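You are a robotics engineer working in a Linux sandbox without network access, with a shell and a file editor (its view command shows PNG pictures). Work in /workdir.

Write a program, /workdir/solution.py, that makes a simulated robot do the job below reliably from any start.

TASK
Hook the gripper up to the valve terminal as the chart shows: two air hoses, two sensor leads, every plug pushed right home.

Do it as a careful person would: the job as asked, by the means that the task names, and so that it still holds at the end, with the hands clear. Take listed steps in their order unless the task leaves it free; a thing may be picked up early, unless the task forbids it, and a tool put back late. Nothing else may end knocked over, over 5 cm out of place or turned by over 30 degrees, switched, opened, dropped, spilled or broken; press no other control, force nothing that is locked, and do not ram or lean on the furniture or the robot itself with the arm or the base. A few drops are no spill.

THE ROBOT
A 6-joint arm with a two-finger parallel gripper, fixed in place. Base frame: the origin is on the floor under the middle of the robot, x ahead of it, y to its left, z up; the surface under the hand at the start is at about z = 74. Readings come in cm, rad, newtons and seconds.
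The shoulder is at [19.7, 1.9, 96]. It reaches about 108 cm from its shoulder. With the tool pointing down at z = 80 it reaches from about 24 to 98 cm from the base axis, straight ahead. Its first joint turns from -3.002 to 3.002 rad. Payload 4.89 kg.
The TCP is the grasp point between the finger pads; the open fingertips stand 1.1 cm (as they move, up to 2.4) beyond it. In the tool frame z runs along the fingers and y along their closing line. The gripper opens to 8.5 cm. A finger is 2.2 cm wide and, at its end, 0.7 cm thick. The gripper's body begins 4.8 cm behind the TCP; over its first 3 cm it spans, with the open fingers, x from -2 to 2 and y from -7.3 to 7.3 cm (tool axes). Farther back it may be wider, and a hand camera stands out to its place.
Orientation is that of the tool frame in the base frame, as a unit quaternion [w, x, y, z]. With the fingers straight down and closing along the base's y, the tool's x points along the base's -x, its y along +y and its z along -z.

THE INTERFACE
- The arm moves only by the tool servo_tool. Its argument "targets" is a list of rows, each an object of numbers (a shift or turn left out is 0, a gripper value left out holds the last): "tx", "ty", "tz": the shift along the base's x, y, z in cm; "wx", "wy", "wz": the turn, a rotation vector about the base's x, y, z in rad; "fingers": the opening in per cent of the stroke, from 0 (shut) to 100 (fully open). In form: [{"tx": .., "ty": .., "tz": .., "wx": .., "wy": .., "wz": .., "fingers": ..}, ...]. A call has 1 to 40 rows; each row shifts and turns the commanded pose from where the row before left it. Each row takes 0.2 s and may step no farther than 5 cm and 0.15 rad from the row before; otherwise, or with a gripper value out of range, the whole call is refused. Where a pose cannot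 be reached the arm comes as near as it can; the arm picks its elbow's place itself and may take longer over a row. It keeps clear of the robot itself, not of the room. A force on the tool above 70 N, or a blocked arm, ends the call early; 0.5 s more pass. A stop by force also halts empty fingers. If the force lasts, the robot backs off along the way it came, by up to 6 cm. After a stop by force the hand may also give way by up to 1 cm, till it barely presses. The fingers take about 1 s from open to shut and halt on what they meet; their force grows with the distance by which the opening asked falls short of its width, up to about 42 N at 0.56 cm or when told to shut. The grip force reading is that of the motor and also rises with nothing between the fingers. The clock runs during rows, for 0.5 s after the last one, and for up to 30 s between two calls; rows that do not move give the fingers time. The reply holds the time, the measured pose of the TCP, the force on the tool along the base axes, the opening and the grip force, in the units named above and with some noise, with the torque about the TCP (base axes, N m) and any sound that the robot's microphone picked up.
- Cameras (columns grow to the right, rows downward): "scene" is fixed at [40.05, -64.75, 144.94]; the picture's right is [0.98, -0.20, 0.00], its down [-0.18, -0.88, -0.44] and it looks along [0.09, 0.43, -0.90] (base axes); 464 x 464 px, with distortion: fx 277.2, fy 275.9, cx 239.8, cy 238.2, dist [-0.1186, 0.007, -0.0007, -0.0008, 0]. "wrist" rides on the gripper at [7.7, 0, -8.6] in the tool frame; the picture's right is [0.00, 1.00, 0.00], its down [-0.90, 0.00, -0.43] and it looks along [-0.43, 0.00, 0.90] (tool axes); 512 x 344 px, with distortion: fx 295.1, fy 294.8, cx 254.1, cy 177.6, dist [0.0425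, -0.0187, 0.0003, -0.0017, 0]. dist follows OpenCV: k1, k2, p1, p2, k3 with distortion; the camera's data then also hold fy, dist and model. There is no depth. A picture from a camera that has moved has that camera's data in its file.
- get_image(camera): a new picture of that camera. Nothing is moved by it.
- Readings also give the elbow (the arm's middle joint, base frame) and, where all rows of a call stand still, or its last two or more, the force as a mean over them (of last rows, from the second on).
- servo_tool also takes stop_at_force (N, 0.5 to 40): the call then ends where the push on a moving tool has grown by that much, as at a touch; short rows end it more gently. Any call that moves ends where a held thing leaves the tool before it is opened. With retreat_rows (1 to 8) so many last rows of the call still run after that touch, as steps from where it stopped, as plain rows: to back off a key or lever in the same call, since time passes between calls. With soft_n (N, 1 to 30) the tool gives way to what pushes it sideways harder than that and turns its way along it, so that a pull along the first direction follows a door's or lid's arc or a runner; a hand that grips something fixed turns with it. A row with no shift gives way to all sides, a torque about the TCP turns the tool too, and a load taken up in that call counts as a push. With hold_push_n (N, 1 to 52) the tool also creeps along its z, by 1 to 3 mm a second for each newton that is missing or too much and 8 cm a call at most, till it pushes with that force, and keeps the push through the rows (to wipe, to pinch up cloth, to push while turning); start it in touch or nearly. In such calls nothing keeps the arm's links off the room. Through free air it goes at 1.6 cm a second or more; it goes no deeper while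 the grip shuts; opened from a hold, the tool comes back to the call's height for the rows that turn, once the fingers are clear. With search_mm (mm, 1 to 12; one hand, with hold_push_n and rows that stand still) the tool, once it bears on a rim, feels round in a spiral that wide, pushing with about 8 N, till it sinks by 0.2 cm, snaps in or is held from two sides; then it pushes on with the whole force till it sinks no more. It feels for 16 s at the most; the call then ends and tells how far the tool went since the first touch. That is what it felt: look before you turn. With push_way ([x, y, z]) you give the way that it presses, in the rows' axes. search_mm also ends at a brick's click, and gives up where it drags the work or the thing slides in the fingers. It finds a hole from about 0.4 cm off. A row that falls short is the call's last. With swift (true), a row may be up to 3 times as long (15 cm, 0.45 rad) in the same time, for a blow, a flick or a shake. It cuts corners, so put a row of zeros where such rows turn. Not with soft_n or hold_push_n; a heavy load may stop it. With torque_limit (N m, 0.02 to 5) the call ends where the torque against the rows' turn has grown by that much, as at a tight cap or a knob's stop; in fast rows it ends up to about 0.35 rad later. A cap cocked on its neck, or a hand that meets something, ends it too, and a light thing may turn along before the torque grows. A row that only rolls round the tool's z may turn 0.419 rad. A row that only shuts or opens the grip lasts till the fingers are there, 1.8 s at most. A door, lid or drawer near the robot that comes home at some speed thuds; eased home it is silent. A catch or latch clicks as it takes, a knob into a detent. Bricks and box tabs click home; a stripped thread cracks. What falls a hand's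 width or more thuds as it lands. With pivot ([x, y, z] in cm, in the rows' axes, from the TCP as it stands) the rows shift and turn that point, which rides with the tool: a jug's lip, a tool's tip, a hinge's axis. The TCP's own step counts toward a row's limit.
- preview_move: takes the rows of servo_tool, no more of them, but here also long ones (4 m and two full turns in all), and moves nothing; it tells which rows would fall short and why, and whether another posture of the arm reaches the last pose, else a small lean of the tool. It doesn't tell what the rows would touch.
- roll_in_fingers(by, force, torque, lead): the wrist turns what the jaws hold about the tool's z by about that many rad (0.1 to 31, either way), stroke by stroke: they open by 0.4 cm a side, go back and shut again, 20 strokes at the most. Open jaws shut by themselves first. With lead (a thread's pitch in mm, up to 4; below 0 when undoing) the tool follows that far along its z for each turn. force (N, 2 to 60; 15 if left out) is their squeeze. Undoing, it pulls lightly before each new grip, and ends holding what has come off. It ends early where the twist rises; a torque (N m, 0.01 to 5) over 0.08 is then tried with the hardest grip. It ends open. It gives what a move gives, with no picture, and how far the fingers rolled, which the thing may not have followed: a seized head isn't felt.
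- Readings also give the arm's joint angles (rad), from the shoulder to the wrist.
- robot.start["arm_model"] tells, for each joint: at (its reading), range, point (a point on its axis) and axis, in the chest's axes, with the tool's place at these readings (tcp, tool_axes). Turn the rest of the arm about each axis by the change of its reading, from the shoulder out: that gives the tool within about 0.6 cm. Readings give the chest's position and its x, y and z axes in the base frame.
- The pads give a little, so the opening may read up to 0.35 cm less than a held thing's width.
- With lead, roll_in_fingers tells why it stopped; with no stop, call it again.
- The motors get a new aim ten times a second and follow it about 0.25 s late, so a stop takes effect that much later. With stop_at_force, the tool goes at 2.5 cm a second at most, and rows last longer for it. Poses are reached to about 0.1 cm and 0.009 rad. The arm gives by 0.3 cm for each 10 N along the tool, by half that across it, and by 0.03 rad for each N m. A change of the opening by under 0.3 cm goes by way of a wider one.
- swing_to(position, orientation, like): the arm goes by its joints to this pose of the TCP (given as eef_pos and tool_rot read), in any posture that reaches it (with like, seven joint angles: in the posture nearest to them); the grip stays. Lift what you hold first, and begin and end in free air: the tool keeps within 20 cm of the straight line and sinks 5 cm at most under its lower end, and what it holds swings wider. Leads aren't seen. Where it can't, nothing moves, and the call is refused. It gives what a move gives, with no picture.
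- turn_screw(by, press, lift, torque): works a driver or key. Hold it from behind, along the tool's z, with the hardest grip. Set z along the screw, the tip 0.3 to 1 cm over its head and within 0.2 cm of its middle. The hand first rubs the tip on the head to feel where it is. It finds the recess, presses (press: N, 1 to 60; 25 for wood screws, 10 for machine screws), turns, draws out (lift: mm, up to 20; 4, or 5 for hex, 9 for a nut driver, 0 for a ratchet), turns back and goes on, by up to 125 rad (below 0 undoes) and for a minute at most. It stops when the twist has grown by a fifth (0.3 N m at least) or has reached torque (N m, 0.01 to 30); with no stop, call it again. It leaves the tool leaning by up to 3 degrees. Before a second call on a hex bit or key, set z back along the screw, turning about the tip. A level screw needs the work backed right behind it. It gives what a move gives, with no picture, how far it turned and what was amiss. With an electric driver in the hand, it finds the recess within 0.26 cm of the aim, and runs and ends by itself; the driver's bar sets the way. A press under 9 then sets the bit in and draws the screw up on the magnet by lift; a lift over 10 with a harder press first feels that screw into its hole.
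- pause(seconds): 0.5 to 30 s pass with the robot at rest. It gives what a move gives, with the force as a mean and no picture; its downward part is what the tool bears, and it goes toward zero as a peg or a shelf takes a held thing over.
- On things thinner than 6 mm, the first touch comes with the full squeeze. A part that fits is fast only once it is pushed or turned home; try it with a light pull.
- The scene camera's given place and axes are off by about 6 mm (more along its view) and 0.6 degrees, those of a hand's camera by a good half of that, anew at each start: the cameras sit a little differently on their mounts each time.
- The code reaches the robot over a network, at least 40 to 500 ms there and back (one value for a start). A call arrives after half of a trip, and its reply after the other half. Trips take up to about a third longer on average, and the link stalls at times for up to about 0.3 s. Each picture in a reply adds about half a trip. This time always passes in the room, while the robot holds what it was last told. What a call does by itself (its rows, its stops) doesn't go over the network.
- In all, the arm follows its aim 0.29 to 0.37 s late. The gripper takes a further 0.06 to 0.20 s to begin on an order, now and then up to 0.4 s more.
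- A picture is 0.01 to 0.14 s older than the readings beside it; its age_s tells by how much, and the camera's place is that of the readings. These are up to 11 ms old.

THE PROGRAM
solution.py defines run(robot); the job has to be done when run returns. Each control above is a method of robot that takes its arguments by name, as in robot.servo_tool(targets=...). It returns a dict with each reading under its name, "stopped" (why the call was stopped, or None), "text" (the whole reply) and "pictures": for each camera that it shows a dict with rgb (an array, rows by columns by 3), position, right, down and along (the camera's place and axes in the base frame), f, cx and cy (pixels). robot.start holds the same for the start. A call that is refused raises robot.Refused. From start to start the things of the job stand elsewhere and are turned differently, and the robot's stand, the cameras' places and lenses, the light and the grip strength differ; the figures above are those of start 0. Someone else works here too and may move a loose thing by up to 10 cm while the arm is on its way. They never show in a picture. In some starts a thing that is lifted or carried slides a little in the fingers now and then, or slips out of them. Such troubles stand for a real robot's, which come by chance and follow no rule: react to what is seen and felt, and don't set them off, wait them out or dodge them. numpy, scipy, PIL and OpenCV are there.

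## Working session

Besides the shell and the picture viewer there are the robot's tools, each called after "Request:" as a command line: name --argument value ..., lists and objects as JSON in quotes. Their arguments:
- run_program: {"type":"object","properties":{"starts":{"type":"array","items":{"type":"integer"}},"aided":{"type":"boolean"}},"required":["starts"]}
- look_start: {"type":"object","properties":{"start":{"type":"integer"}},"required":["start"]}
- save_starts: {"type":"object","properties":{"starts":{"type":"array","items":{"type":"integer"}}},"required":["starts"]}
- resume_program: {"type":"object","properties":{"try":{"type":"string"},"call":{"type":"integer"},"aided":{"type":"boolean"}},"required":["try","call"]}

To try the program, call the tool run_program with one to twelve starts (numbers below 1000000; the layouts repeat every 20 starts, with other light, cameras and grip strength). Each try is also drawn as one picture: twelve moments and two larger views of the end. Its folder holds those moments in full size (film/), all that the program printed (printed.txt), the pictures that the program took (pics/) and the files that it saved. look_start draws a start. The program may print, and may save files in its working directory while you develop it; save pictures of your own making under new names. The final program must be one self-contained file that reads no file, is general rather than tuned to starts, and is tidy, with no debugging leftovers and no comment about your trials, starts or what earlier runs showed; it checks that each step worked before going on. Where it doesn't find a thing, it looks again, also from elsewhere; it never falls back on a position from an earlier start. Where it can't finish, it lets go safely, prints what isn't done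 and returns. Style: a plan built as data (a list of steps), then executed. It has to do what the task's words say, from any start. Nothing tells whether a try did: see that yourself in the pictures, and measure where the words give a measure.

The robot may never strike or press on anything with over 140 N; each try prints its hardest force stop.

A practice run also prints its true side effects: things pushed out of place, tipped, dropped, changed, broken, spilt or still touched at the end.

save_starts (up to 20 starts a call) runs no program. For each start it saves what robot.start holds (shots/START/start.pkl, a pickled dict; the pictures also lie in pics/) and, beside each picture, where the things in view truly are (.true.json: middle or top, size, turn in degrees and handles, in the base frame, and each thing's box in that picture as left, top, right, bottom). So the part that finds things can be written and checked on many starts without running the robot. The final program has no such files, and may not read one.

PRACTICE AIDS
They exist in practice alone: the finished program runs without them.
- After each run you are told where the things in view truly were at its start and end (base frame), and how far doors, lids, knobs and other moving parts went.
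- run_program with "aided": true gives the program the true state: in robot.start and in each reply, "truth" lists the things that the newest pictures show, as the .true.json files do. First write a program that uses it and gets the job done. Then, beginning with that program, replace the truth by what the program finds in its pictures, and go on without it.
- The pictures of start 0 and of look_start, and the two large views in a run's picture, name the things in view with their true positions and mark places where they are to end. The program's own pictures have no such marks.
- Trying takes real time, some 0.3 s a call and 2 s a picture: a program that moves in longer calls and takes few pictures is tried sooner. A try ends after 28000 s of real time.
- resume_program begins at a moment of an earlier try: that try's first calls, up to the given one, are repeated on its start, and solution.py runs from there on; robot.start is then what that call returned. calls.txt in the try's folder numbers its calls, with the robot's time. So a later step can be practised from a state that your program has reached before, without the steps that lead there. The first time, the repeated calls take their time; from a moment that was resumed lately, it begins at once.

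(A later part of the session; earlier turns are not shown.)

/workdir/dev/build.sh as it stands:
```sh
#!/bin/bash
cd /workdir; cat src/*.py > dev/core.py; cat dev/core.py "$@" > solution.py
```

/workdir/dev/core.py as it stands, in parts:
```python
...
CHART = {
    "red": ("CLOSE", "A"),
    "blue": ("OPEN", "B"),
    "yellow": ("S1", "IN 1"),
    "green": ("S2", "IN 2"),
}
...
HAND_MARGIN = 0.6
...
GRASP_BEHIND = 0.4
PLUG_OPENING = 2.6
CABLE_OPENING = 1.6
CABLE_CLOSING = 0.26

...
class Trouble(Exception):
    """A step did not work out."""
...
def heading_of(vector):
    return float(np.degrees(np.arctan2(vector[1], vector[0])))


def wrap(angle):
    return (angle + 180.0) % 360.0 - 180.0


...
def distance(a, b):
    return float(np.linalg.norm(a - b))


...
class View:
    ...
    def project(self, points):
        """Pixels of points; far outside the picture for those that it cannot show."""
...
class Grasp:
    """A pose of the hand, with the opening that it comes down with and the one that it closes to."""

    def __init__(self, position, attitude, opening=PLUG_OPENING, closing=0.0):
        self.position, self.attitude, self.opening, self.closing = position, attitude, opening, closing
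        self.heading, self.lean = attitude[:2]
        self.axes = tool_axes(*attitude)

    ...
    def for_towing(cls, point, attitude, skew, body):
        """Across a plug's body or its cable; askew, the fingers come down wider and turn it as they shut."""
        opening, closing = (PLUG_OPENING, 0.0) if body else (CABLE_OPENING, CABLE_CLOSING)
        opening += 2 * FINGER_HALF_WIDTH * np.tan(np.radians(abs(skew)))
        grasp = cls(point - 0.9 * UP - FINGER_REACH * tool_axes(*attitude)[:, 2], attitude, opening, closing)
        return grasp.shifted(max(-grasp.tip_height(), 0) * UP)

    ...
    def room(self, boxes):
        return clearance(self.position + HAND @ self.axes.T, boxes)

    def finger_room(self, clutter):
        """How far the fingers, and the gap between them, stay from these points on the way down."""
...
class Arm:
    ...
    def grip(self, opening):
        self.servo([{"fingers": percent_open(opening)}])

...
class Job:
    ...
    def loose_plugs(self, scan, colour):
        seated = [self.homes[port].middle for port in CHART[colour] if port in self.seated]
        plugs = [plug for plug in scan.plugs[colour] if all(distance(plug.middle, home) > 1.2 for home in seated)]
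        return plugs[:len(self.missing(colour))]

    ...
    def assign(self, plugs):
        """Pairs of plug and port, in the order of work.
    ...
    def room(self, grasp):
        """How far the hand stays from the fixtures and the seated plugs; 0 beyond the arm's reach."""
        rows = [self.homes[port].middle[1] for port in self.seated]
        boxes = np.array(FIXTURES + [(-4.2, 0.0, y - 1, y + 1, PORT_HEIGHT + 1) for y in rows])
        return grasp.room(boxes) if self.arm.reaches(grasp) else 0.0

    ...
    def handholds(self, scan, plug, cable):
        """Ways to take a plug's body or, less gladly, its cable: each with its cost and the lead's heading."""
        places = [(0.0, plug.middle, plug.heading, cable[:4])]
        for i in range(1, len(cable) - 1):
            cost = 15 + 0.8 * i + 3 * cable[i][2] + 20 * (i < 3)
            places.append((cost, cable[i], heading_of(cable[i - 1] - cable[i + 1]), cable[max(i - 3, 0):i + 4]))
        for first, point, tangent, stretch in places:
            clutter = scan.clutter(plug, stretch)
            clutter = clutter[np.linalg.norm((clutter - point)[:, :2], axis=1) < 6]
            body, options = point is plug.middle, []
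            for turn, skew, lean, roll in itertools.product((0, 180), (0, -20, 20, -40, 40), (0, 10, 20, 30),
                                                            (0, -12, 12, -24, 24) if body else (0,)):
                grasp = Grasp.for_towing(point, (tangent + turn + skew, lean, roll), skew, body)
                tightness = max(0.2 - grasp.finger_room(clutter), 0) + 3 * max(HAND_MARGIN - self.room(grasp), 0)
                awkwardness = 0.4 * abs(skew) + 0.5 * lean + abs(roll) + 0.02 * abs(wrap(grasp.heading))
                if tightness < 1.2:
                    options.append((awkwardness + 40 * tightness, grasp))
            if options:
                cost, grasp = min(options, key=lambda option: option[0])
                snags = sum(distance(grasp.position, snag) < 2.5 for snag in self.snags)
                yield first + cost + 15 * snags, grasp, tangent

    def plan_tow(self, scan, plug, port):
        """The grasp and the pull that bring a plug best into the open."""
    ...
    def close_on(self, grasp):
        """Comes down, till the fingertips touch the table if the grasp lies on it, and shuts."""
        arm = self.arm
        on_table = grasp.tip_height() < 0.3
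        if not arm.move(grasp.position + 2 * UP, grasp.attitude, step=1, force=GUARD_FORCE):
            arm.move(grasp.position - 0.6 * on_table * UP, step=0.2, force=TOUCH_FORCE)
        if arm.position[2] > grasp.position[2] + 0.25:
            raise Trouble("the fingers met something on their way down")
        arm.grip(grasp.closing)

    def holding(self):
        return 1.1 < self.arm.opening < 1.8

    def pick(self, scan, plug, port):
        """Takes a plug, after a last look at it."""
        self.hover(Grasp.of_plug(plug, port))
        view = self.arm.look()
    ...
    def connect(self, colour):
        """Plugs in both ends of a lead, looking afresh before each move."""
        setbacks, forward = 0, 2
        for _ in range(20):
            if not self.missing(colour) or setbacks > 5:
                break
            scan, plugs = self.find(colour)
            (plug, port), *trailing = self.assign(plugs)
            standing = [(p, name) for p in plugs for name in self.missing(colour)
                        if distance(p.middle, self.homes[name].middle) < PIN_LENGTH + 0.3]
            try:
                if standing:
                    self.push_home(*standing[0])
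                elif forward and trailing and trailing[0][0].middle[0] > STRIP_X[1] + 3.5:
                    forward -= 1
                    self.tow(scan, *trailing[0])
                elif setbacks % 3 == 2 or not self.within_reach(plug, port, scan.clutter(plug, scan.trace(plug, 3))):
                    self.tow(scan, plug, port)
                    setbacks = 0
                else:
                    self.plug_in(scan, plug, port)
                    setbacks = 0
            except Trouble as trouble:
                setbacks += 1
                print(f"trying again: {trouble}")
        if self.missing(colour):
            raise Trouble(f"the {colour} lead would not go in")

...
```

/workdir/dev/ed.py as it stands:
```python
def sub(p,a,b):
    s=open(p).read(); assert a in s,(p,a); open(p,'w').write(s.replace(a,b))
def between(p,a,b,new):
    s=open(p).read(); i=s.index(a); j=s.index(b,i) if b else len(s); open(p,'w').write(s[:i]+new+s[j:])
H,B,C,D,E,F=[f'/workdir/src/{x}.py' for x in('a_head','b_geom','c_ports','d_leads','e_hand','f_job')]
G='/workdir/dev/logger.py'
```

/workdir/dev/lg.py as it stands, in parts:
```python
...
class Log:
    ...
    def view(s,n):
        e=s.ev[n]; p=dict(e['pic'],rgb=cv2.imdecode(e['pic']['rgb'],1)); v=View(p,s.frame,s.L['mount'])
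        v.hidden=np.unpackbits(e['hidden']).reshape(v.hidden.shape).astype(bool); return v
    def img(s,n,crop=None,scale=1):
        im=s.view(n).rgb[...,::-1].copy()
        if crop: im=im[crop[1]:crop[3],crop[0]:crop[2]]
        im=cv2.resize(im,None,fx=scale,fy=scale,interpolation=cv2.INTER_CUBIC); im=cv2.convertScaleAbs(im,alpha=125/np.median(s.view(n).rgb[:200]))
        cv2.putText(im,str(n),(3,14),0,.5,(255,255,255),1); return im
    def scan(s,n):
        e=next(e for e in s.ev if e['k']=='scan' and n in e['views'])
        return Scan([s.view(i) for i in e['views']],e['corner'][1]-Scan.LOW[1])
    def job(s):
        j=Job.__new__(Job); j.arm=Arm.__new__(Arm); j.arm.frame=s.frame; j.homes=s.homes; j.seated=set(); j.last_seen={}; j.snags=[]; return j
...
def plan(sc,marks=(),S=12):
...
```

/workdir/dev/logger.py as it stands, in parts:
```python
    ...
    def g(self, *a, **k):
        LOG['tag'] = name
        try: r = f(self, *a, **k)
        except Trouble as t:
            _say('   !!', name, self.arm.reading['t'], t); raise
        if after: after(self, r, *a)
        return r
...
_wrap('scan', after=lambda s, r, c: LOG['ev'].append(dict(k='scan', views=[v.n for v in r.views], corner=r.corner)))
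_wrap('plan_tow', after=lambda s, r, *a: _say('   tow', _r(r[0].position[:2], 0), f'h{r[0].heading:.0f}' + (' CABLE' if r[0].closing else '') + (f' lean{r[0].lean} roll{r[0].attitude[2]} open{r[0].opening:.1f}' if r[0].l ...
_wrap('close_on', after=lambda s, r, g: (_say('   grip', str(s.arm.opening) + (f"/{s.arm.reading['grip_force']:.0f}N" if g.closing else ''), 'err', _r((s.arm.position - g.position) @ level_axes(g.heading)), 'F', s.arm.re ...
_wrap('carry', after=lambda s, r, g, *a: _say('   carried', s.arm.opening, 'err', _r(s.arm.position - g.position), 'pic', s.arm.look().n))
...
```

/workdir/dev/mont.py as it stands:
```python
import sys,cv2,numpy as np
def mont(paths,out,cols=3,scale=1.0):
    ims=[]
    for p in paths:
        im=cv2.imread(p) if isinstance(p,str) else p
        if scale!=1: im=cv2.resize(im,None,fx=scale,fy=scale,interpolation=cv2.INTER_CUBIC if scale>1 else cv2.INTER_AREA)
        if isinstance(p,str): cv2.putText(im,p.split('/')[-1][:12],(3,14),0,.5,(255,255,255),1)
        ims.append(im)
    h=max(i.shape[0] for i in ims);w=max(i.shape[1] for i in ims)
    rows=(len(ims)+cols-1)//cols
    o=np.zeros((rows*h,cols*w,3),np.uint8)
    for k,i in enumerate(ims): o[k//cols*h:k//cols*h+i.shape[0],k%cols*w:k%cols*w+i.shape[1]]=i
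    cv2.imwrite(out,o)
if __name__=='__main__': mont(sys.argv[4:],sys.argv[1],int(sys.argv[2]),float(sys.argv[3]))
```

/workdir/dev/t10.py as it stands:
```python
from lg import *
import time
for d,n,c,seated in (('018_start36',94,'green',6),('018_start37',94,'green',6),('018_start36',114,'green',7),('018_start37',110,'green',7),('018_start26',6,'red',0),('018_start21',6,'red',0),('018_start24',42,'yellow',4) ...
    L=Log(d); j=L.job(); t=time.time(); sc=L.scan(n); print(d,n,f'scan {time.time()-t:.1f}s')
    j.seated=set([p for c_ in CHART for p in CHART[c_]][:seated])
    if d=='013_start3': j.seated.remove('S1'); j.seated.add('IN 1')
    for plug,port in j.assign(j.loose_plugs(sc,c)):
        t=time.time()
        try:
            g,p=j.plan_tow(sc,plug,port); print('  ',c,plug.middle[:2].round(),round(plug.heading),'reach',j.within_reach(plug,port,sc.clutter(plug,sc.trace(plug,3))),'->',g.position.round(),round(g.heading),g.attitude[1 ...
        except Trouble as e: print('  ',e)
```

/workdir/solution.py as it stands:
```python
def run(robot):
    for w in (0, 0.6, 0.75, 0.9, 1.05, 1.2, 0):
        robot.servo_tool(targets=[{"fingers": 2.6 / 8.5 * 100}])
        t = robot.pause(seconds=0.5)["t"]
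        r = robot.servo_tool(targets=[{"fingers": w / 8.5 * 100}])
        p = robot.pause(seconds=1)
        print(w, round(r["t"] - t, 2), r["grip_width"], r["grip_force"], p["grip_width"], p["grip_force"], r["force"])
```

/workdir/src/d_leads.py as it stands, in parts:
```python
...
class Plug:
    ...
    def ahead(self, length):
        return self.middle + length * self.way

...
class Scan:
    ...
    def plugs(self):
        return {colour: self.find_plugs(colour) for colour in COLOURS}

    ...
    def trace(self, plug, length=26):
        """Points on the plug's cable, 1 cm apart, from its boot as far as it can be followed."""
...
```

```bash
cd /workdir/dev && cat > e22.py <<'E'
from ed import *
sub(H,'''PLUG_OPENING = 2.6
''','''PLUG_OPENING = 2.6
PLUG_CLOSING = 0.95
''')
sub(E,'opening=PLUG_OPENING, closing=0.0','opening=PLUG_OPENING, closing=PLUG_CLOSING')
sub(E,'(PLUG_OPENING, 0.0) if body','(PLUG_OPENING, PLUG_CLOSING) if body')
sub(F,'''            for turn, skew, lean, roll in itertools.product((0, 180), (0, -20, 20, -40, 40), (0, 10, 20, 30),
                                                            (0, -12, 12, -24, 24) if body else (0,)):
''','''            slants = [(skew, 0) for skew in (0, -20, 20, -40, 40)] + ([(0, -12), (0, 12)] if body else [])
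            for turn, (skew, roll), lean in itertools.product((0, 180), slants, (0, 10, 20, 30)):
''')
sub(F,'''        arm.grip(grasp.closing)

''','''        arm.grip(grasp.closing)
        if arm.opening < grasp.closing + 0.04:
            arm.grip(grasp.opening)
            raise Trouble("the fingers closed on nothing")
        if self.holding():
            arm.grip(0)

''')
sub(F,'''"""Comes down, till the fingertips touch the table if the grasp lies on it, and shuts."""''',
 '''"""Comes down, till the fingertips touch the table if the grasp lies on it, and closes.

        The full squeeze follows only once the fingers have felt a plug between them.
        """''')
sub(F,'setbacks, forward = 0, 2','setbacks, forward = 0, 3')
sub(G,'''(' CABLE' if r[0].closing else '')''','''(' CABLE' if r[0].closing < .5 else '')''')
sub(G,'''if g.closing else''','''if g.closing < .5 else''')
sub('t10.py',"'cable' if g.closing else","'cable' if g.closing<.5 else")
sub('t10.py',"for d,n,c,seated in (","for d,n,c,seated in (('020_start108',87,'green',6),('020_start108',100,'green',7),('020_start108',105,'green',7),")
E
python3 e22.py && ./build.sh dev/logger.py && python3 t10.py | head -20
```

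```text
020_start108 87 scan 0.4s
   green [ -8. -29.] -51 reach True -> [ -8. -29.   2.] -51 (0, 0) 2.6 body [-2.  3.] 0.3s
   green [ 11. -30.] -30 reach False -> [  6. -26.   3.] -16 (20, 0) 2.4 cable [-24.  -5.] 0.7s
020_start108 100 scan 0.3s
   green [  2. -20.] -46 reach False -> [  2. -21.   3.] 94 (20, 0) 4.4 body [-11.  -0.] 0.3s
020_start108 105 scan 0.2s
   green [  1. -21.] -43 reach False -> [  2. -22.   3.] 97 (20, 0) 4.4 body [-14.   3.] 0.4s
018_start36 94 scan 0.2s
   green [ 13. -32.] 5 reach False -> [  6. -33.   2.] 3 (0, 0) 1.6 cable [-20.  -1.] 1.2s
   green [ -7. -38.] 6 reach True -> [ -7. -38.   2.] 6 (0, 0) 2.6 body [-4.  1.] 0.4s
018_start37 94 scan 0.2s
   green [ 11. -33.] 30 reach True -> [ 11. -34.   3.] 30 (10, 0) 2.6 body [-17.   1.] 0.6s
   green [-11. -35.] 93 reach True -> [-11. -35.   2.] 273 (0, 0) 2.6 body [-3. -3.] 0.2s
018_start36 114 scan 0.2s
   the hand cannot get at the green plug or its cable
018_start37 110 scan 0.2s
   green [ -2. -22.] -63 reach False -> [ -1. -23.   3.] 117 (20, 0) 2.6 body [-6. -0.] 0.3s
018_start26 6 scan 0.2s
   red [  5. -23.] 5 reach False -> [ -3. -24.   2.] 3 (0, 0) 1.6 cable [-14.   3.] 0.8s
   red [  5. -28.] 3 reach False -> [  5. -28.   3.] 3 (10, 0) 2.6 body [-20.  -1.] 0.4s
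```

```bash
cd /workdir/dev && cat > t14.py <<'E'
from lg import *
ims=[]
for d,n in (('018_start36',114),('020_start108',100)):
    L=Log(d); j=L.job(); sc=L.scan(n); j.seated=set([p for c_ in CHART for p in CHART[c_]][:7])
    plug,port=j.assign(j.loose_plugs(sc,'green'))[0]
    cab=sc.trace(plug); print(cab.round(1).tolist())
    hs=list(j.handholds(sc,plug,cab))
    for c,g,t in hs: print('  ',round(c),g.position.round(1),np.round(g.attitude),round(g.opening,1))
    im=L.img(n+1); v=L.view(n+1)
    for p in cab: cv2.circle(im,tuple(v.project(p).astype(int).tolist()),2,(255,0,255),-1)
    ims.append(np.vstack([im,cv2.resize(plan(sc,[plug,cab]+[g for _,g,_ in hs]),(512,582))]))
cv2.imwrite('../v/a.png',np.hstack(ims))
E
python3 t14.py
```

```text
[[0.9, -19.6, 0.7], [0.4, -18.8, 0.7], [-0.3, -18.1, 0.7], [-1.0, -17.3, 0.7], [-1.7, -16.6, 0.7], [-2.3, -15.8, 0.5], [-3.0, -15.1, 0.3], [-3.8, -14.5, 0.3], [-4.5, -13.8, 0.3], [-5.2, -13.1, 0.3], [-6.0, -12.4, 0.3], [-6.8, -11.8, 0.3]]
[[-0.0, -18.2, 0.7], [-0.8, -17.6, 0.7], [-1.5, -16.8, 0.7], [-2.2, -16.1, 0.7], [-2.8, -15.3, 0.7], [-3.5, -14.6, 0.7], [-4.2, -13.9, 0.7], [-5.0, -13.3, 0.7], [-5.6, -12.5, 0.7], [-6.4, -11.9, 0.7], [-7.1, -11.2, 0.7], [-7.8, -10.5, 0.7], [-8.5, -9.7, 0.7], [-9.2, -9.1, 0.7], [-10.0, -8.4, 0.7], [-10.8, -7.8, 0.9], [-11.7, -7.5, 1.7], [-12.7, -7.4, 2.5], [-13.7, -7.3, 3.3], [-14.7, -7.2, 4.1]]
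   57 [  1.7 -20.9   2.6] [94. 20.  0.] 4.4
   83 [-9.2 -9.1  2.4] [-22.   0.   0.] 2.4
```

View /workdir/v/a.png

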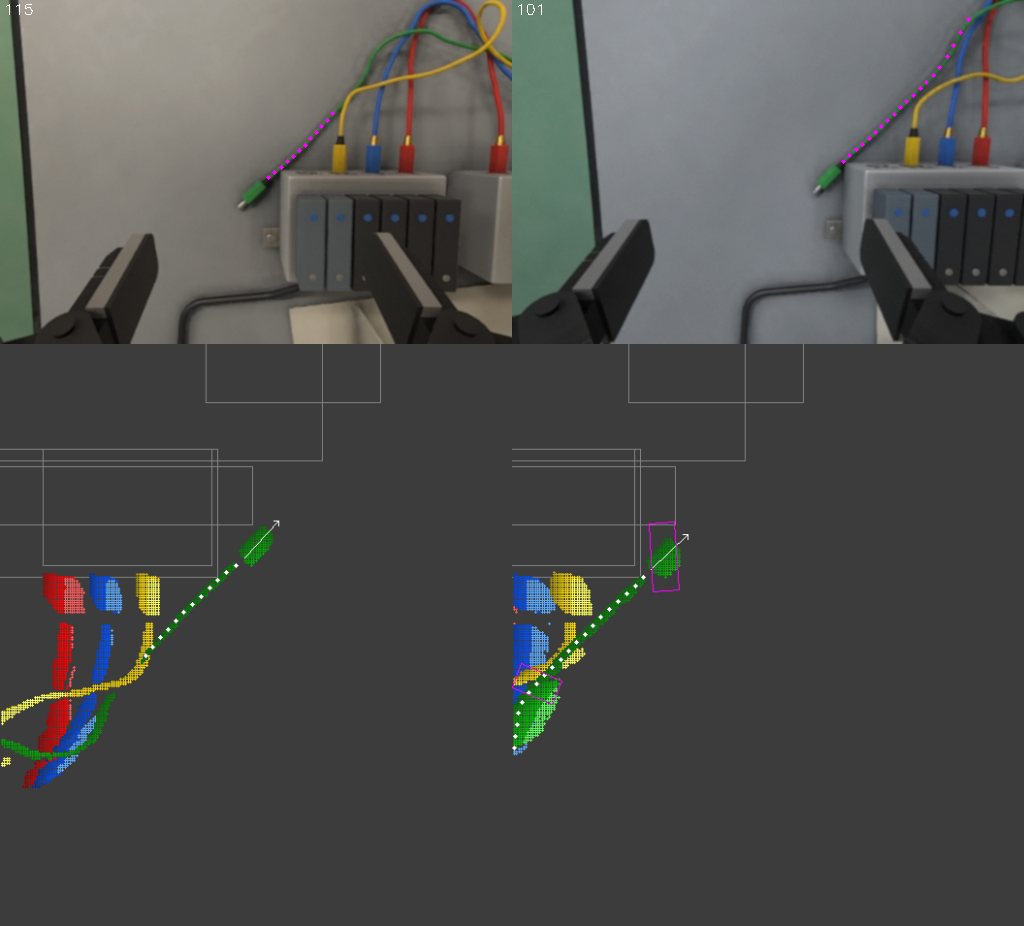

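```bash
cd /workdir/dev && cat > e23.py <<'E'
from ed import *
between(F,"    def handholds(self","    def plan_tow(self",'''    def handholds(self, scan, plug, cable):
        """Ways to take a plug's body or, less gladly, its cable: each with its cost and the lead's heading."""
        places = [(10 * abs(along), True, plug.ahead(along), plug.heading, cable[:4]) for along in (0, -0.9, 0.9)]
        for i in range(1, len(cable) - 1):
            cost = 15 + 0.8 * i + 3 * cable[i][2] + 20 * (i < 3)
            tangent = heading_of(cable[i - 1] - cable[i + 1])
            places.append((cost, False, cable[i], tangent, cable[max(i - 3, 0):i + 4]))
        for first, body, point, tangent, stretch in places:
            clutter = scan.clutter(plug, stretch)
            clutter = clutter[np.linalg.norm((clutter - point)[:, :2], axis=1) < 6]
            slants = [(skew, 0) for skew in (0, -20, 20, -40, 40)] + ([(0, -12), (0, 12)] if body else [])
            options = []
            for turn, (skew, roll), lean in itertools.product((0, 180), slants, (0, 10, 20, 30)):
                grasp = Grasp.for_towing(point, (tangent + turn + skew, lean, roll), skew, body)
                tightness = max(0.2 - grasp.finger_room(clutter), 0) + 3 * max(HAND_MARGIN - self.room(grasp), 0)
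                awkwardness = 0.4 * abs(skew) + 0.5 * lean + abs(roll) + 0.02 * abs(wrap(grasp.heading))
                if tightness < 1.2:
                    options.append((awkwardness + 40 * tightness, grasp))
            if options:
                cost, grasp = min(options, key=lambda option: option[0])
                snags = sum(distance(grasp.position, snag) < 2.5 for snag in self.snags)
                yield first + cost + 15 * snags, grasp, tangent

''')
E
python3 e23.py && ./build.sh dev/logger.py && python3 t10.py
```

```text
020_start108 87 scan 0.4s
   green [ -8. -29.] -51 reach True -> [ -8. -29.   2.] -51 (0, 0) 2.6 body [-2.  3.] 0.4s
   green [ 11. -30.] -30 reach False -> [  6. -26.   3.] -16 (20, 0) 2.4 cable [-24.  -5.] 0.8s
020_start108 100 scan 0.4s
   green [  2. -20.] -46 reach False -> [  2. -21.   3.] 94 (20, 0) 4.4 body [-11.  -0.] 0.3s
020_start108 105 scan 0.3s
   green [  1. -21.] -43 reach False -> [  2. -22.   3.] 97 (20, 0) 4.4 body [-14.   3.] 0.4s
018_start36 94 scan 0.2s
   green [ 13. -32.] 5 reach False -> [  6. -33.   2.] 3 (0, 0) 1.6 cable [-20.  -1.] 1.5s
   green [ -7. -38.] 6 reach True -> [ -7. -38.   2.] 6 (0, 0) 2.6 body [-4.  1.] 0.4s
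018_start37 94 scan 0.3s
   green [ 11. -33.] 30 reach True -> [ 11. -34.   3.] 30 (10, 0) 2.6 body [-17.   1.] 0.9s
   green [-11. -35.] 93 reach True -> [-11. -35.   2.] 273 (0, 0) 2.6 body [-3. -3.] 0.3s
018_start36 114 scan 0.3s
   the hand cannot get at the green plug or its cable
018_start37 110 scan 0.3s
   green [ -2. -22.] -63 reach False -> [ -1. -23.   3.] 117 (20, 0) 2.6 body [-6. -0.] 0.4s
018_start26 6 scan 0.2s
   red [  5. -23.] 5 reach False -> [ -3. -24.   2.] 3 (0, 0) 1.6 cable [-14.   3.] 0.9s
   red [  5. -28.] 3 reach False -> [  5. -28.   3.] 3 (10, 0) 2.6 body [-20.  -1.] 0.5s
018_start21 6 scan 0.2s
   red [ 10. -25.] 15 reach False -> [  3. -26.   2.] -9 (0, 0) 1.6 cable [-17.   3.] 1.1s
   red [ 12. -30.] 15 reach False -> [  4. -31.   2.] -3 (0, 0) 1.6 cable [-19.   6.] 1.3s
018_start24 42 scan 0.3s
   yellow [17. 21.] 16 reach False -> [-2. 24.  2.] -12 (0, 0) 1.6 cable [-23.   5.] 2.0s
   yellow [16. 26.] 17 reach False -> [ 1. 28.  2.] -19 (0, 0) 1.6 cable [-23.   8.] 2.3s
015_start34 65 scan 0.4s
   yellow [13. 34.] -1 reach False -> [ 3. 34.  2.] -1 (0, 0) 1.6 cable [-20.   0.] 1.0s
   yellow [13. 39.] -1 reach False -> [-3. 39.  2.] 1 (0, 0) 1.6 cable [-20.  -0.] 1.0s
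015_start28 91 scan 0.3s
   green [ 11. -30.] -33 reach False -> [ -7. -17.   2.] -1 (0, 0) 1.6 cable [-20.   0.] 1.7s
   green [  9. -33.] -34 reach False -> [  9. -33.   2.] -54 (0, 0) 3.4 body [-16.   5.] 0.7s
015_start28 35 scan 0.2s
   blue [ 4. 23.] 22 reach False -> [-5. 20.  2.] 24 (0, 0) 1.6 cable [-10.  -4.] 1.0s
   blue [ 2. 28.] 22 reach True -> [ 2. 28.  2.] 22 (0, 0) 2.6 body [-10.  -4.] 0.5s
```

Request:
run_program --starts '[103,111,112,113,114,115,116,117,118,119]'

```text
start 103: the program ran to its end; ended at 923 s after 463 calls; force stops 0; side effects: none; picture: runs/022_start103/film.png
truly, at the start (base frame, cm): yellow sensor lead middle [68.2, -1.9, 74.3]; yellow plug middle [77.7, -12.2, 74.6], turned -147.0 degrees; yellow plug middle [73.7, -14.8, 74.7], turned -147.0 degrees; blue air hose middle [69.0, -10.7, 74.4]; blue plug middle [73.6, -21.8, 74.7], turned -167.0 degrees; blue plug middle [68.9, -22.8, 74.7], turned -171.0 degrees; red air hose middle [25.2, -39.0, 74.4]; red plug middle [32.9, -48.1, 74.7], turned -151.0 degrees; red plug middle [28.7, -50.4, 74.7], turned -152.0 degrees; green sensor lead middle [25.7, -48.6, 74.3]; green plug middle [37.4, -56.3, 74.6], turned -133.0 degrees; green plug middle [34.1, -59.8, 74.6], turned -133.0 degrees
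truly, at the end (base frame, cm): yellow sensor lead middle [45.5, -30.5, 77.4]; yellow plug middle [43.3, -46.2, 78.5], turned -136.0 degrees; yellow plug middle [62.9, -26.6, 78.5], turned 46.0 degrees; blue air hose middle [45.5, -31.2, 77.6]; blue plug middle [45.8, -43.7, 78.5], turned -134.0 degrees; blue plug middle [57.8, -31.7, 78.6], turned 49.0 degrees; red air hose middle [43.8, -29.7, 76.2]; red plug middle [55.3, -34.2, 78.5], turned -135.0 degrees; red plug middle [48.3, -41.1, 78.5], turned -135.0 degrees; green sensor lead middle [42.2, -31.4, 76.5]; green plug middle [60.4, -29.1, 78.5], turned -135.0 degrees; green plug middle [40.7, -48.8, 78.5], turned -135.0 degrees; hook-up chart middle [77.6, -53.4, 92.8], turned -145.0 degrees
trying again: the fingers met something on their way down
trying again: the fingers closed on nothing
trying again: the fingers met something on their way down
trying again: the fingers met something on their way down
trying again: the fingers met something on their way down
trying again: the fingers met something on their way down
trying again: the fingers met something on their way down
connect blue: the blue lead would not go in
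trying again: the fingers met something on their way down
All eight plugs are home.

start 111: the program ran to its end; ended at 804 s after 329 calls; force stops 0; side effects: none; picture: runs/022_start111/film.png
truly, at the start (base frame, cm): yellow sensor lead middle [80.6, -21.0, 74.3]; yellow plug middle [93.0, -27.6, 74.6], turned -128.0 degrees; yellow plug middle [90.0, -31.4, 74.6], turned -128.0 degrees; blue air hose middle [57.9, -23.8, 74.3]; blue plug middle [63.5, -34.5, 74.7], turned -163.0 degrees; blue plug middle [58.9, -35.8, 74.7], turned -163.0 degrees; red air hose middle [30.0, -49.5, 74.3]; red plug middle [39.6, -56.6, 74.7], turned -138.0 degrees; red plug middle [36.1, -59.8, 74.7], turned -138.0 degrees; green sensor lead middle [29.2, -74.6, 74.3]; green plug middle [42.5, -79.0, 74.6], turned -118.0 degrees; green plug middle [40.2, -83.2, 74.6], turned -118.0 degrees
truly, at the end (base frame, cm): yellow sensor lead middle [49.8, -38.6, 77.2]; yellow plug middle [66.5, -37.2, 78.5], turned -135.0 degrees; yellow plug middle [46.8, -56.8, 78.6], turned -135.0 degrees; blue air hose middle [47.6, -40.6, 76.9]; blue plug middle [61.3, -42.3, 78.5], turned -135.0 degrees; blue plug middle [49.4, -54.3, 78.5], turned -136.0 degrees; red air hose middle [47.3, -40.3, 76.5]; red plug middle [58.8, -44.8, 78.5], turned -135.0 degrees; red plug middle [51.9, -51.7, 78.5], turned -135.0 degrees; green sensor lead middle [46.5, -42.3, 77.8]; green plug middle [44.3, -59.4, 78.5], turned 43.0 degrees; green plug middle [63.9, -39.7, 78.5], turned -134.0 degrees; hook-up chart middle [77.9, -69.2, 92.8], turned -133.0 degrees
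All eight plugs are home.

start 112: the program ran to its end; ended at 801 s after 362 calls; force stops 0; side effects: none; picture: runs/022_start112/film.png
truly, at the start (base frame, cm): yellow sensor lead middle [62.7, -11.9, 74.3]; yellow plug middle [71.6, -22.7, 74.6], turned -150.0 degrees; yellow plug middle [67.4, -25.1, 74.6], turned -150.0 degrees; blue air hose middle [52.3, -8.1, 74.1]; blue plug middle [62.9, -13.7, 74.7], turned -128.0 degrees; blue plug middle [59.9, -17.4, 74.7], turned -130.0 degrees; red air hose middle [32.7, -48.1, 74.3]; red plug middle [39.9, -57.6, 74.7], turned -154.0 degrees; red plug middle [35.6, -59.7, 74.7], turned -154.0 degrees; green sensor lead middle [28.0, -72.0, 74.3]; green plug middle [42.0, -71.5, 74.6], turned -98.0 degrees; green plug middle [41.3, -76.2, 74.6], turned -98.0 degrees
truly, at the end (base frame, cm): yellow sensor lead middle [48.3, -32.0, 76.3]; yellow plug middle [66.4, -30.1, 78.5], turned -134.0 degrees; yellow plug middle [46.8, -49.8, 78.5], turned -135.0 degrees; blue air hose middle [47.6, -33.5, 76.8]; blue plug middle [61.3, -35.2, 78.5], turned -135.0 degrees; blue plug middle [49.3, -47.2, 78.5], turned -136.0 degrees; red air hose middle [47.6, -32.9, 76.4]; red plug middle [58.8, -37.7, 78.5], turned -135.0 degrees; red plug middle [51.9, -44.6, 78.5], turned -135.0 degrees; green sensor lead middle [47.9, -36.6, 77.3]; green plug middle [63.9, -32.7, 78.5], turned -134.0 degrees; green plug middle [44.3, -52.3, 78.5], turned -135.0 degrees; hook-up chart middle [77.5, -61.4, 92.8], turned -138.0 degrees
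All eight plugs are home.

start 113: the program ran to its end; ended at 845 s after 369 calls; force stops 0; side effects: none; picture: runs/022_start113/film.png
truly, at the start (base frame, cm): yellow sensor lead middle [68.8, -18.6, 74.3]; yellow plug middle [82.7, -20.8, 74.6], turned -109.0 degrees; yellow plug middle [81.1, -25.3, 74.6], turned -109.0 degrees; blue air hose middle [55.7, -15.6, 74.4]; blue plug middle [67.5, -18.0, 74.7], turned -112.0 degrees; blue plug middle [65.6, -22.5, 74.7], turned -113.0 degrees; red air hose middle [24.6, -49.7, 74.3]; red plug middle [36.6, -48.9, 74.7], turned -98.0 degrees; red plug middle [35.9, -53.7, 74.7], turned -98.0 degrees; green sensor lead middle [21.9, -61.5, 74.3]; green plug middle [34.6, -67.3, 74.6], turned -125.0 degrees; green plug middle [31.9, -71.3, 74.6], turned -125.0 degrees
truly, at the end (base frame, cm): yellow sensor lead middle [48.5, -32.6, 76.3]; yellow plug middle [66.4, -30.1, 78.5], turned -135.0 degrees; yellow plug middle [46.8, -49.8, 78.5], turned -136.0 degrees; blue air hose middle [47.6, -33.4, 76.9]; blue plug middle [61.4, -35.2, 78.5], turned -135.0 degrees; blue plug middle [49.3, -47.2, 78.5], turned -136.0 degrees; red air hose middle [47.7, -32.9, 76.4]; red plug middle [58.8, -37.8, 78.5], turned -135.0 degrees; red plug middle [51.9, -44.7, 78.5], turned -135.0 degrees; green sensor lead middle [46.6, -35.5, 77.9]; green plug middle [44.2, -52.3, 78.5], turned 43.0 degrees; green plug middle [63.9, -32.7, 78.5], turned -135.0 degrees; hook-up chart middle [77.8, -58.2, 92.8], turned -123.0 degrees
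trying again: the fingers met something on their way down
All eight plugs are home.

start 114: the program ran to its end; ended at 731 s after 354 calls; force stops 0; side effects: none; picture: runs/022_start114/film.png
truly, at the start (base frame, cm): yellow sensor lead middle [92.3, -12.2, 74.3]; yellow plug middle [103.6, -20.6, 74.6], turned -137.0 degrees; yellow plug middle [100.1, -23.9, 74.6], turned -137.0 degrees; blue air hose middle [79.7, -14.4, 74.3]; blue plug middle [89.4, -21.5, 74.7], turned -138.0 degrees; blue plug middle [85.9, -24.7, 74.7], turned -138.0 degrees; red air hose middle [40.2, -41.8, 74.3]; red plug middle [51.6, -45.3, 74.7], turned -119.0 degrees; red plug middle [49.3, -49.6, 74.7], turned -119.0 degrees; green sensor lead middle [37.0, -66.9, 74.3]; green plug middle [51.0, -68.0, 74.6], turned -104.0 degrees
truly, at the end (base frame, cm): yellow sensor lead middle [58.7, -28.6, 76.3]; yellow plug middle [77.1, -26.6, 78.5], turned -135.0 degrees; yellow plug middle [57.4, -46.2, 78.5], turned -136.0 degrees; blue air hose middle [58.2, -30.0, 76.7]; blue plug middle [72.0, -31.7, 78.4], turned -135.0 degrees; blue plug middle [60.0, -43.7, 78.5], turned -135.0 degrees; red air hose middle [58.1, -29.6, 76.3]; red plug middle [69.4, -34.2, 78.5], turned -135.0 degrees; red plug middle [62.5, -41.2, 78.5], turned -135.0 degrees; green sensor lead middle [58.8, -33.3, 77.2]; green plug middle [74.5, -29.1, 78.5], turned -135.0 degrees; green plug middle [54.9, -48.8, 78.5], turned -135.0 degrees; hook-up chart middle [90.6, -49.7, 92.8], turned -123.0 degrees
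trying again: the plug slipped out of the fingers
All eight plugs are home.

start 115: the program ran to its end; ended at 603 s after 266 calls; force stops 0; side effects: none; picture: runs/022_start115/film.png
truly, at the start (base frame, cm): yellow sensor lead middle [68.4, -12.2, 74.2]; yellow plug middle [81.8, -16.1, 74.6], turned -116.0 degrees; yellow plug middle [79.7, -20.4, 74.6], turned -116.0 degrees; blue air hose middle [63.2, -23.2, 74.3]; blue plug middle [72.9, -30.3, 74.7], turned -137.0 degrees; blue plug middle [69.4, -33.5, 74.7], turned -137.0 degrees; red air hose middle [37.0, -48.9, 74.3]; red plug middle [43.3, -59.1, 74.7], turned -160.0 degrees; red plug middle [38.8, -60.7, 74.7], turned -160.0 degrees; green sensor lead middle [31.2, -69.1, 74.3]; green plug middle [45.2, -70.1, 74.6], turned -104.0 degrees; green plug middle [44.0, -74.7, 74.6], turned -104.0 degrees
truly, at the end (base frame, cm): yellow sensor lead middle [55.5, -39.1, 76.2]; yellow plug middle [73.5, -37.2, 78.5], turned -135.0 degrees; yellow plug middle [53.9, -56.8, 78.5], turned -135.0 degrees; blue air hose middle [54.5, -40.7, 76.8]; blue plug middle [68.4, -42.3, 78.4], turned -134.0 degrees; blue plug middle [56.4, -54.3, 78.5], turned -136.0 degrees; red air hose middle [55.2, -40.0, 76.3]; red plug middle [65.9, -44.8, 78.5], turned -134.0 degrees; red plug middle [59.0, -51.7, 78.5], turned -135.0 degrees; green sensor lead middle [53.2, -41.2, 76.2]; green plug middle [71.0, -39.7, 78.5], turned -135.0 degrees; green plug middle [51.3, -59.4, 78.5], turned -135.0 degrees; hook-up chart middle [83.0, -71.0, 92.8], turned -131.0 degrees
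All eight plugs are home.

start 116: the program ran to its end; ended at 842 s after 391 calls; force stops 0; side effects: none; picture: runs/022_start116/film.png
truly, at the start (base frame, cm): yellow sensor lead middle [83.6, -1.3, 74.3]; yellow plug middle [92.7, -12.0, 74.6], turned -149.0 degrees; yellow plug middle [88.5, -14.4, 74.6], turned -149.0 degrees; blue air hose middle [68.5, -8.7, 74.3]; blue plug middle [79.7, -13.1, 74.7], turned -123.0 degrees; blue plug middle [77.1, -17.1, 74.7], turned -123.0 degrees; red air hose middle [38.7, -31.3, 74.3]; green sensor lead middle [34.3, -56.0, 74.3]
truly, at the end (base frame, cm): yellow sensor lead middle [52.9, -21.3, 77.3]; yellow plug middle [50.3, -39.1, 78.5], turned -135.0 degrees; yellow plug middle [70.0, -19.5, 78.5], turned 46.0 degrees; blue air hose middle [51.1, -22.9, 76.9]; blue plug middle [64.9, -24.6, 78.6], turned -135.0 degrees; blue plug middle [52.9, -36.6, 78.5], turned -135.0 degrees; red air hose middle [51.3, -22.2, 76.5]; red plug middle [62.3, -27.1, 78.5], turned -135.0 degrees; red plug middle [55.4, -34.1, 78.5], turned -135.0 degrees; green sensor lead middle [49.8, -23.2, 76.8]; green plug middle [67.4, -22.0, 78.5], turned -135.0 degrees; green plug middle [47.8, -41.7, 78.5], turned -135.0 degrees; hook-up chart middle [80.7, -45.0, 92.8], turned -127.0 degrees
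All eight plugs are home.

start 117: the program ran to its end; ended at 708 s after 327 calls; force stops 0; side effects: none; picture: runs/022_start117/film.png
truly, at the start (base frame, cm): yellow sensor lead middle [90.5, -8.2, 74.3]; yellow plug middle [95.8, -21.2, 74.6], turned -168.0 degrees; yellow plug middle [91.2, -22.2, 74.6], turned -168.0 degrees; blue air hose middle [70.0, -18.0, 74.3]; blue plug middle [76.6, -28.0, 74.7], turned -157.0 degrees; blue plug middle [72.2, -29.8, 74.7], turned -157.0 degrees; red air hose middle [44.9, -47.4, 74.3]; red plug middle [51.4, -57.4, 74.7], turned -158.0 degrees; red plug middle [47.0, -59.1, 74.7], turned -158.0 degrees; green sensor lead middle [40.7, -73.3, 74.3]; green plug middle [54.7, -73.5, 74.6], turned -101.0 degrees; green plug middle [53.8, -78.3, 74.6], turned -101.0 degrees
truly, at the end (base frame, cm): yellow sensor lead middle [64.5, -34.3, 77.8]; yellow plug middle [80.6, -30.1, 78.5], turned -133.0 degrees; yellow plug middle [60.9, -49.8, 78.5], turned -135.0 degrees; blue air hose middle [61.7, -33.6, 76.6]; blue plug middle [75.5, -35.2, 78.5], turned -135.0 degrees; blue plug middle [63.5, -47.2, 78.5], turned -136.0 degrees; red air hose middle [62.9, -32.4, 76.2]; red plug middle [72.9, -37.8, 78.5], turned -134.0 degrees; red plug middle [66.0, -44.7, 78.5], turned -135.0 degrees; green sensor lead middle [61.7, -36.8, 77.9]; green plug middle [78.1, -32.7, 78.5], turned -135.0 degrees; green plug middle [58.4, -52.3, 78.6], turned -136.0 degrees; hook-up chart middle [97.2, -57.5, 92.8], turned -129.0 degrees
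trying again: the plug slipped out of the fingers
All eight plugs are home.

start 118: the program ran to its end; ended at 608 s after 290 calls; force stops 0; side effects: none; picture: runs/022_start118/film.png
truly, at the start (base frame, cm): yellow sensor lead middle [61.1, 2.5, 74.2]; yellow plug middle [74.8, -0.5, 74.6], turned -112.0 degrees; yellow plug middle [73.0, -5.0, 74.6], turned -112.0 degrees; blue air hose middle [52.8, -5.2, 74.3]; blue plug middle [64.8, -5.0, 74.7], turned -100.0 degrees; blue plug middle [63.9, -9.7, 74.7], turned -100.0 degrees; red air hose middle [29.3, -45.3, 74.3]; red plug middle [39.6, -50.9, 74.7], turned -128.0 degrees; red plug middle [37.0, -54.8, 74.7], turned -131.0 degrees; green sensor lead middle [19.7, -46.7, 74.3]; green plug middle [29.7, -56.2, 74.6], turned -138.0 degrees; green plug middle [26.4, -59.0, 74.6], turned -142.0 degrees
truly, at the end (base frame, cm): yellow sensor lead middle [48.4, -24.9, 76.2]; yellow plug middle [66.4, -23.0, 78.5], turned -135.0 degrees; yellow plug middle [46.8, -42.7, 78.5], turned -135.0 degrees; blue air hose middle [47.4, -26.6, 76.9]; blue plug middle [61.3, -28.1, 78.5], turned -135.0 degrees; blue plug middle [49.3, -40.1, 78.5], turned -136.0 degrees; red air hose middle [47.9, -25.6, 76.4]; red plug middle [58.8, -30.7, 78.5], turned -135.0 degrees; red plug middle [51.9, -37.6, 78.5], turned -135.0 degrees; green sensor lead middle [46.1, -27.0, 76.4]; green plug middle [63.9, -25.6, 78.5], turned -135.0 degrees; green plug middle [44.2, -45.2, 78.5], turned -136.0 degrees; hook-up chart middle [81.8, -51.2, 92.8], turned -128.0 degrees
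All eight plugs are home.

start 119: the program ran to its end; ended at 616 s after 296 calls; force stops 0; side effects: none; picture: runs/022_start119/film.png
truly, at the start (base frame, cm): yellow sensor lead middle [67.7, -10.8, 74.3]; yellow plug middle [79.7, -17.9, 74.6], turned -131.0 degrees; yellow plug middle [76.6, -21.6, 74.6], turned -131.0 degrees; blue air hose middle [52.6, -15.0, 74.3]; blue plug middle [60.6, -24.0, 74.7], turned -150.0 degrees; blue plug middle [56.5, -26.4, 74.7], turned -150.0 degrees; red air hose middle [28.6, -29.4, 74.3]; red plug middle [34.1, -40.0, 74.7], turned -164.0 degrees; red plug middle [29.5, -41.3, 74.7], turned -164.0 degrees; green sensor lead middle [10.0, -57.3, 74.3]; green plug middle [23.9, -58.8, 74.6], turned -106.0 degrees; green plug middle [22.6, -63.4, 74.6], turned -106.0 degrees
truly, at the end (base frame, cm): yellow sensor lead middle [44.7, -28.5, 76.4]; yellow plug middle [62.9, -26.6, 78.5], turned -134.0 degrees; yellow plug middle [43.3, -46.2, 78.5], turned -135.0 degrees; blue air hose middle [43.9, -30.1, 76.9]; blue plug middle [57.8, -31.7, 78.5], turned -134.0 degrees; blue plug middle [45.8, -43.7, 78.5], turned -136.0 degrees; red air hose middle [44.1, -29.4, 76.5]; red plug middle [55.3, -34.2, 78.5], turned -135.0 degrees; red plug middle [48.4, -41.1, 78.5], turned -135.0 degrees; green sensor lead middle [42.5, -30.6, 76.5]; green plug middle [60.3, -29.1, 78.5], turned -134.0 degrees; green plug middle [40.7, -48.8, 78.5], turned -135.0 degrees; hook-up chart middle [73.8, -51.2, 92.8], turned -132.0 degrees
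All eight plugs are home.
```

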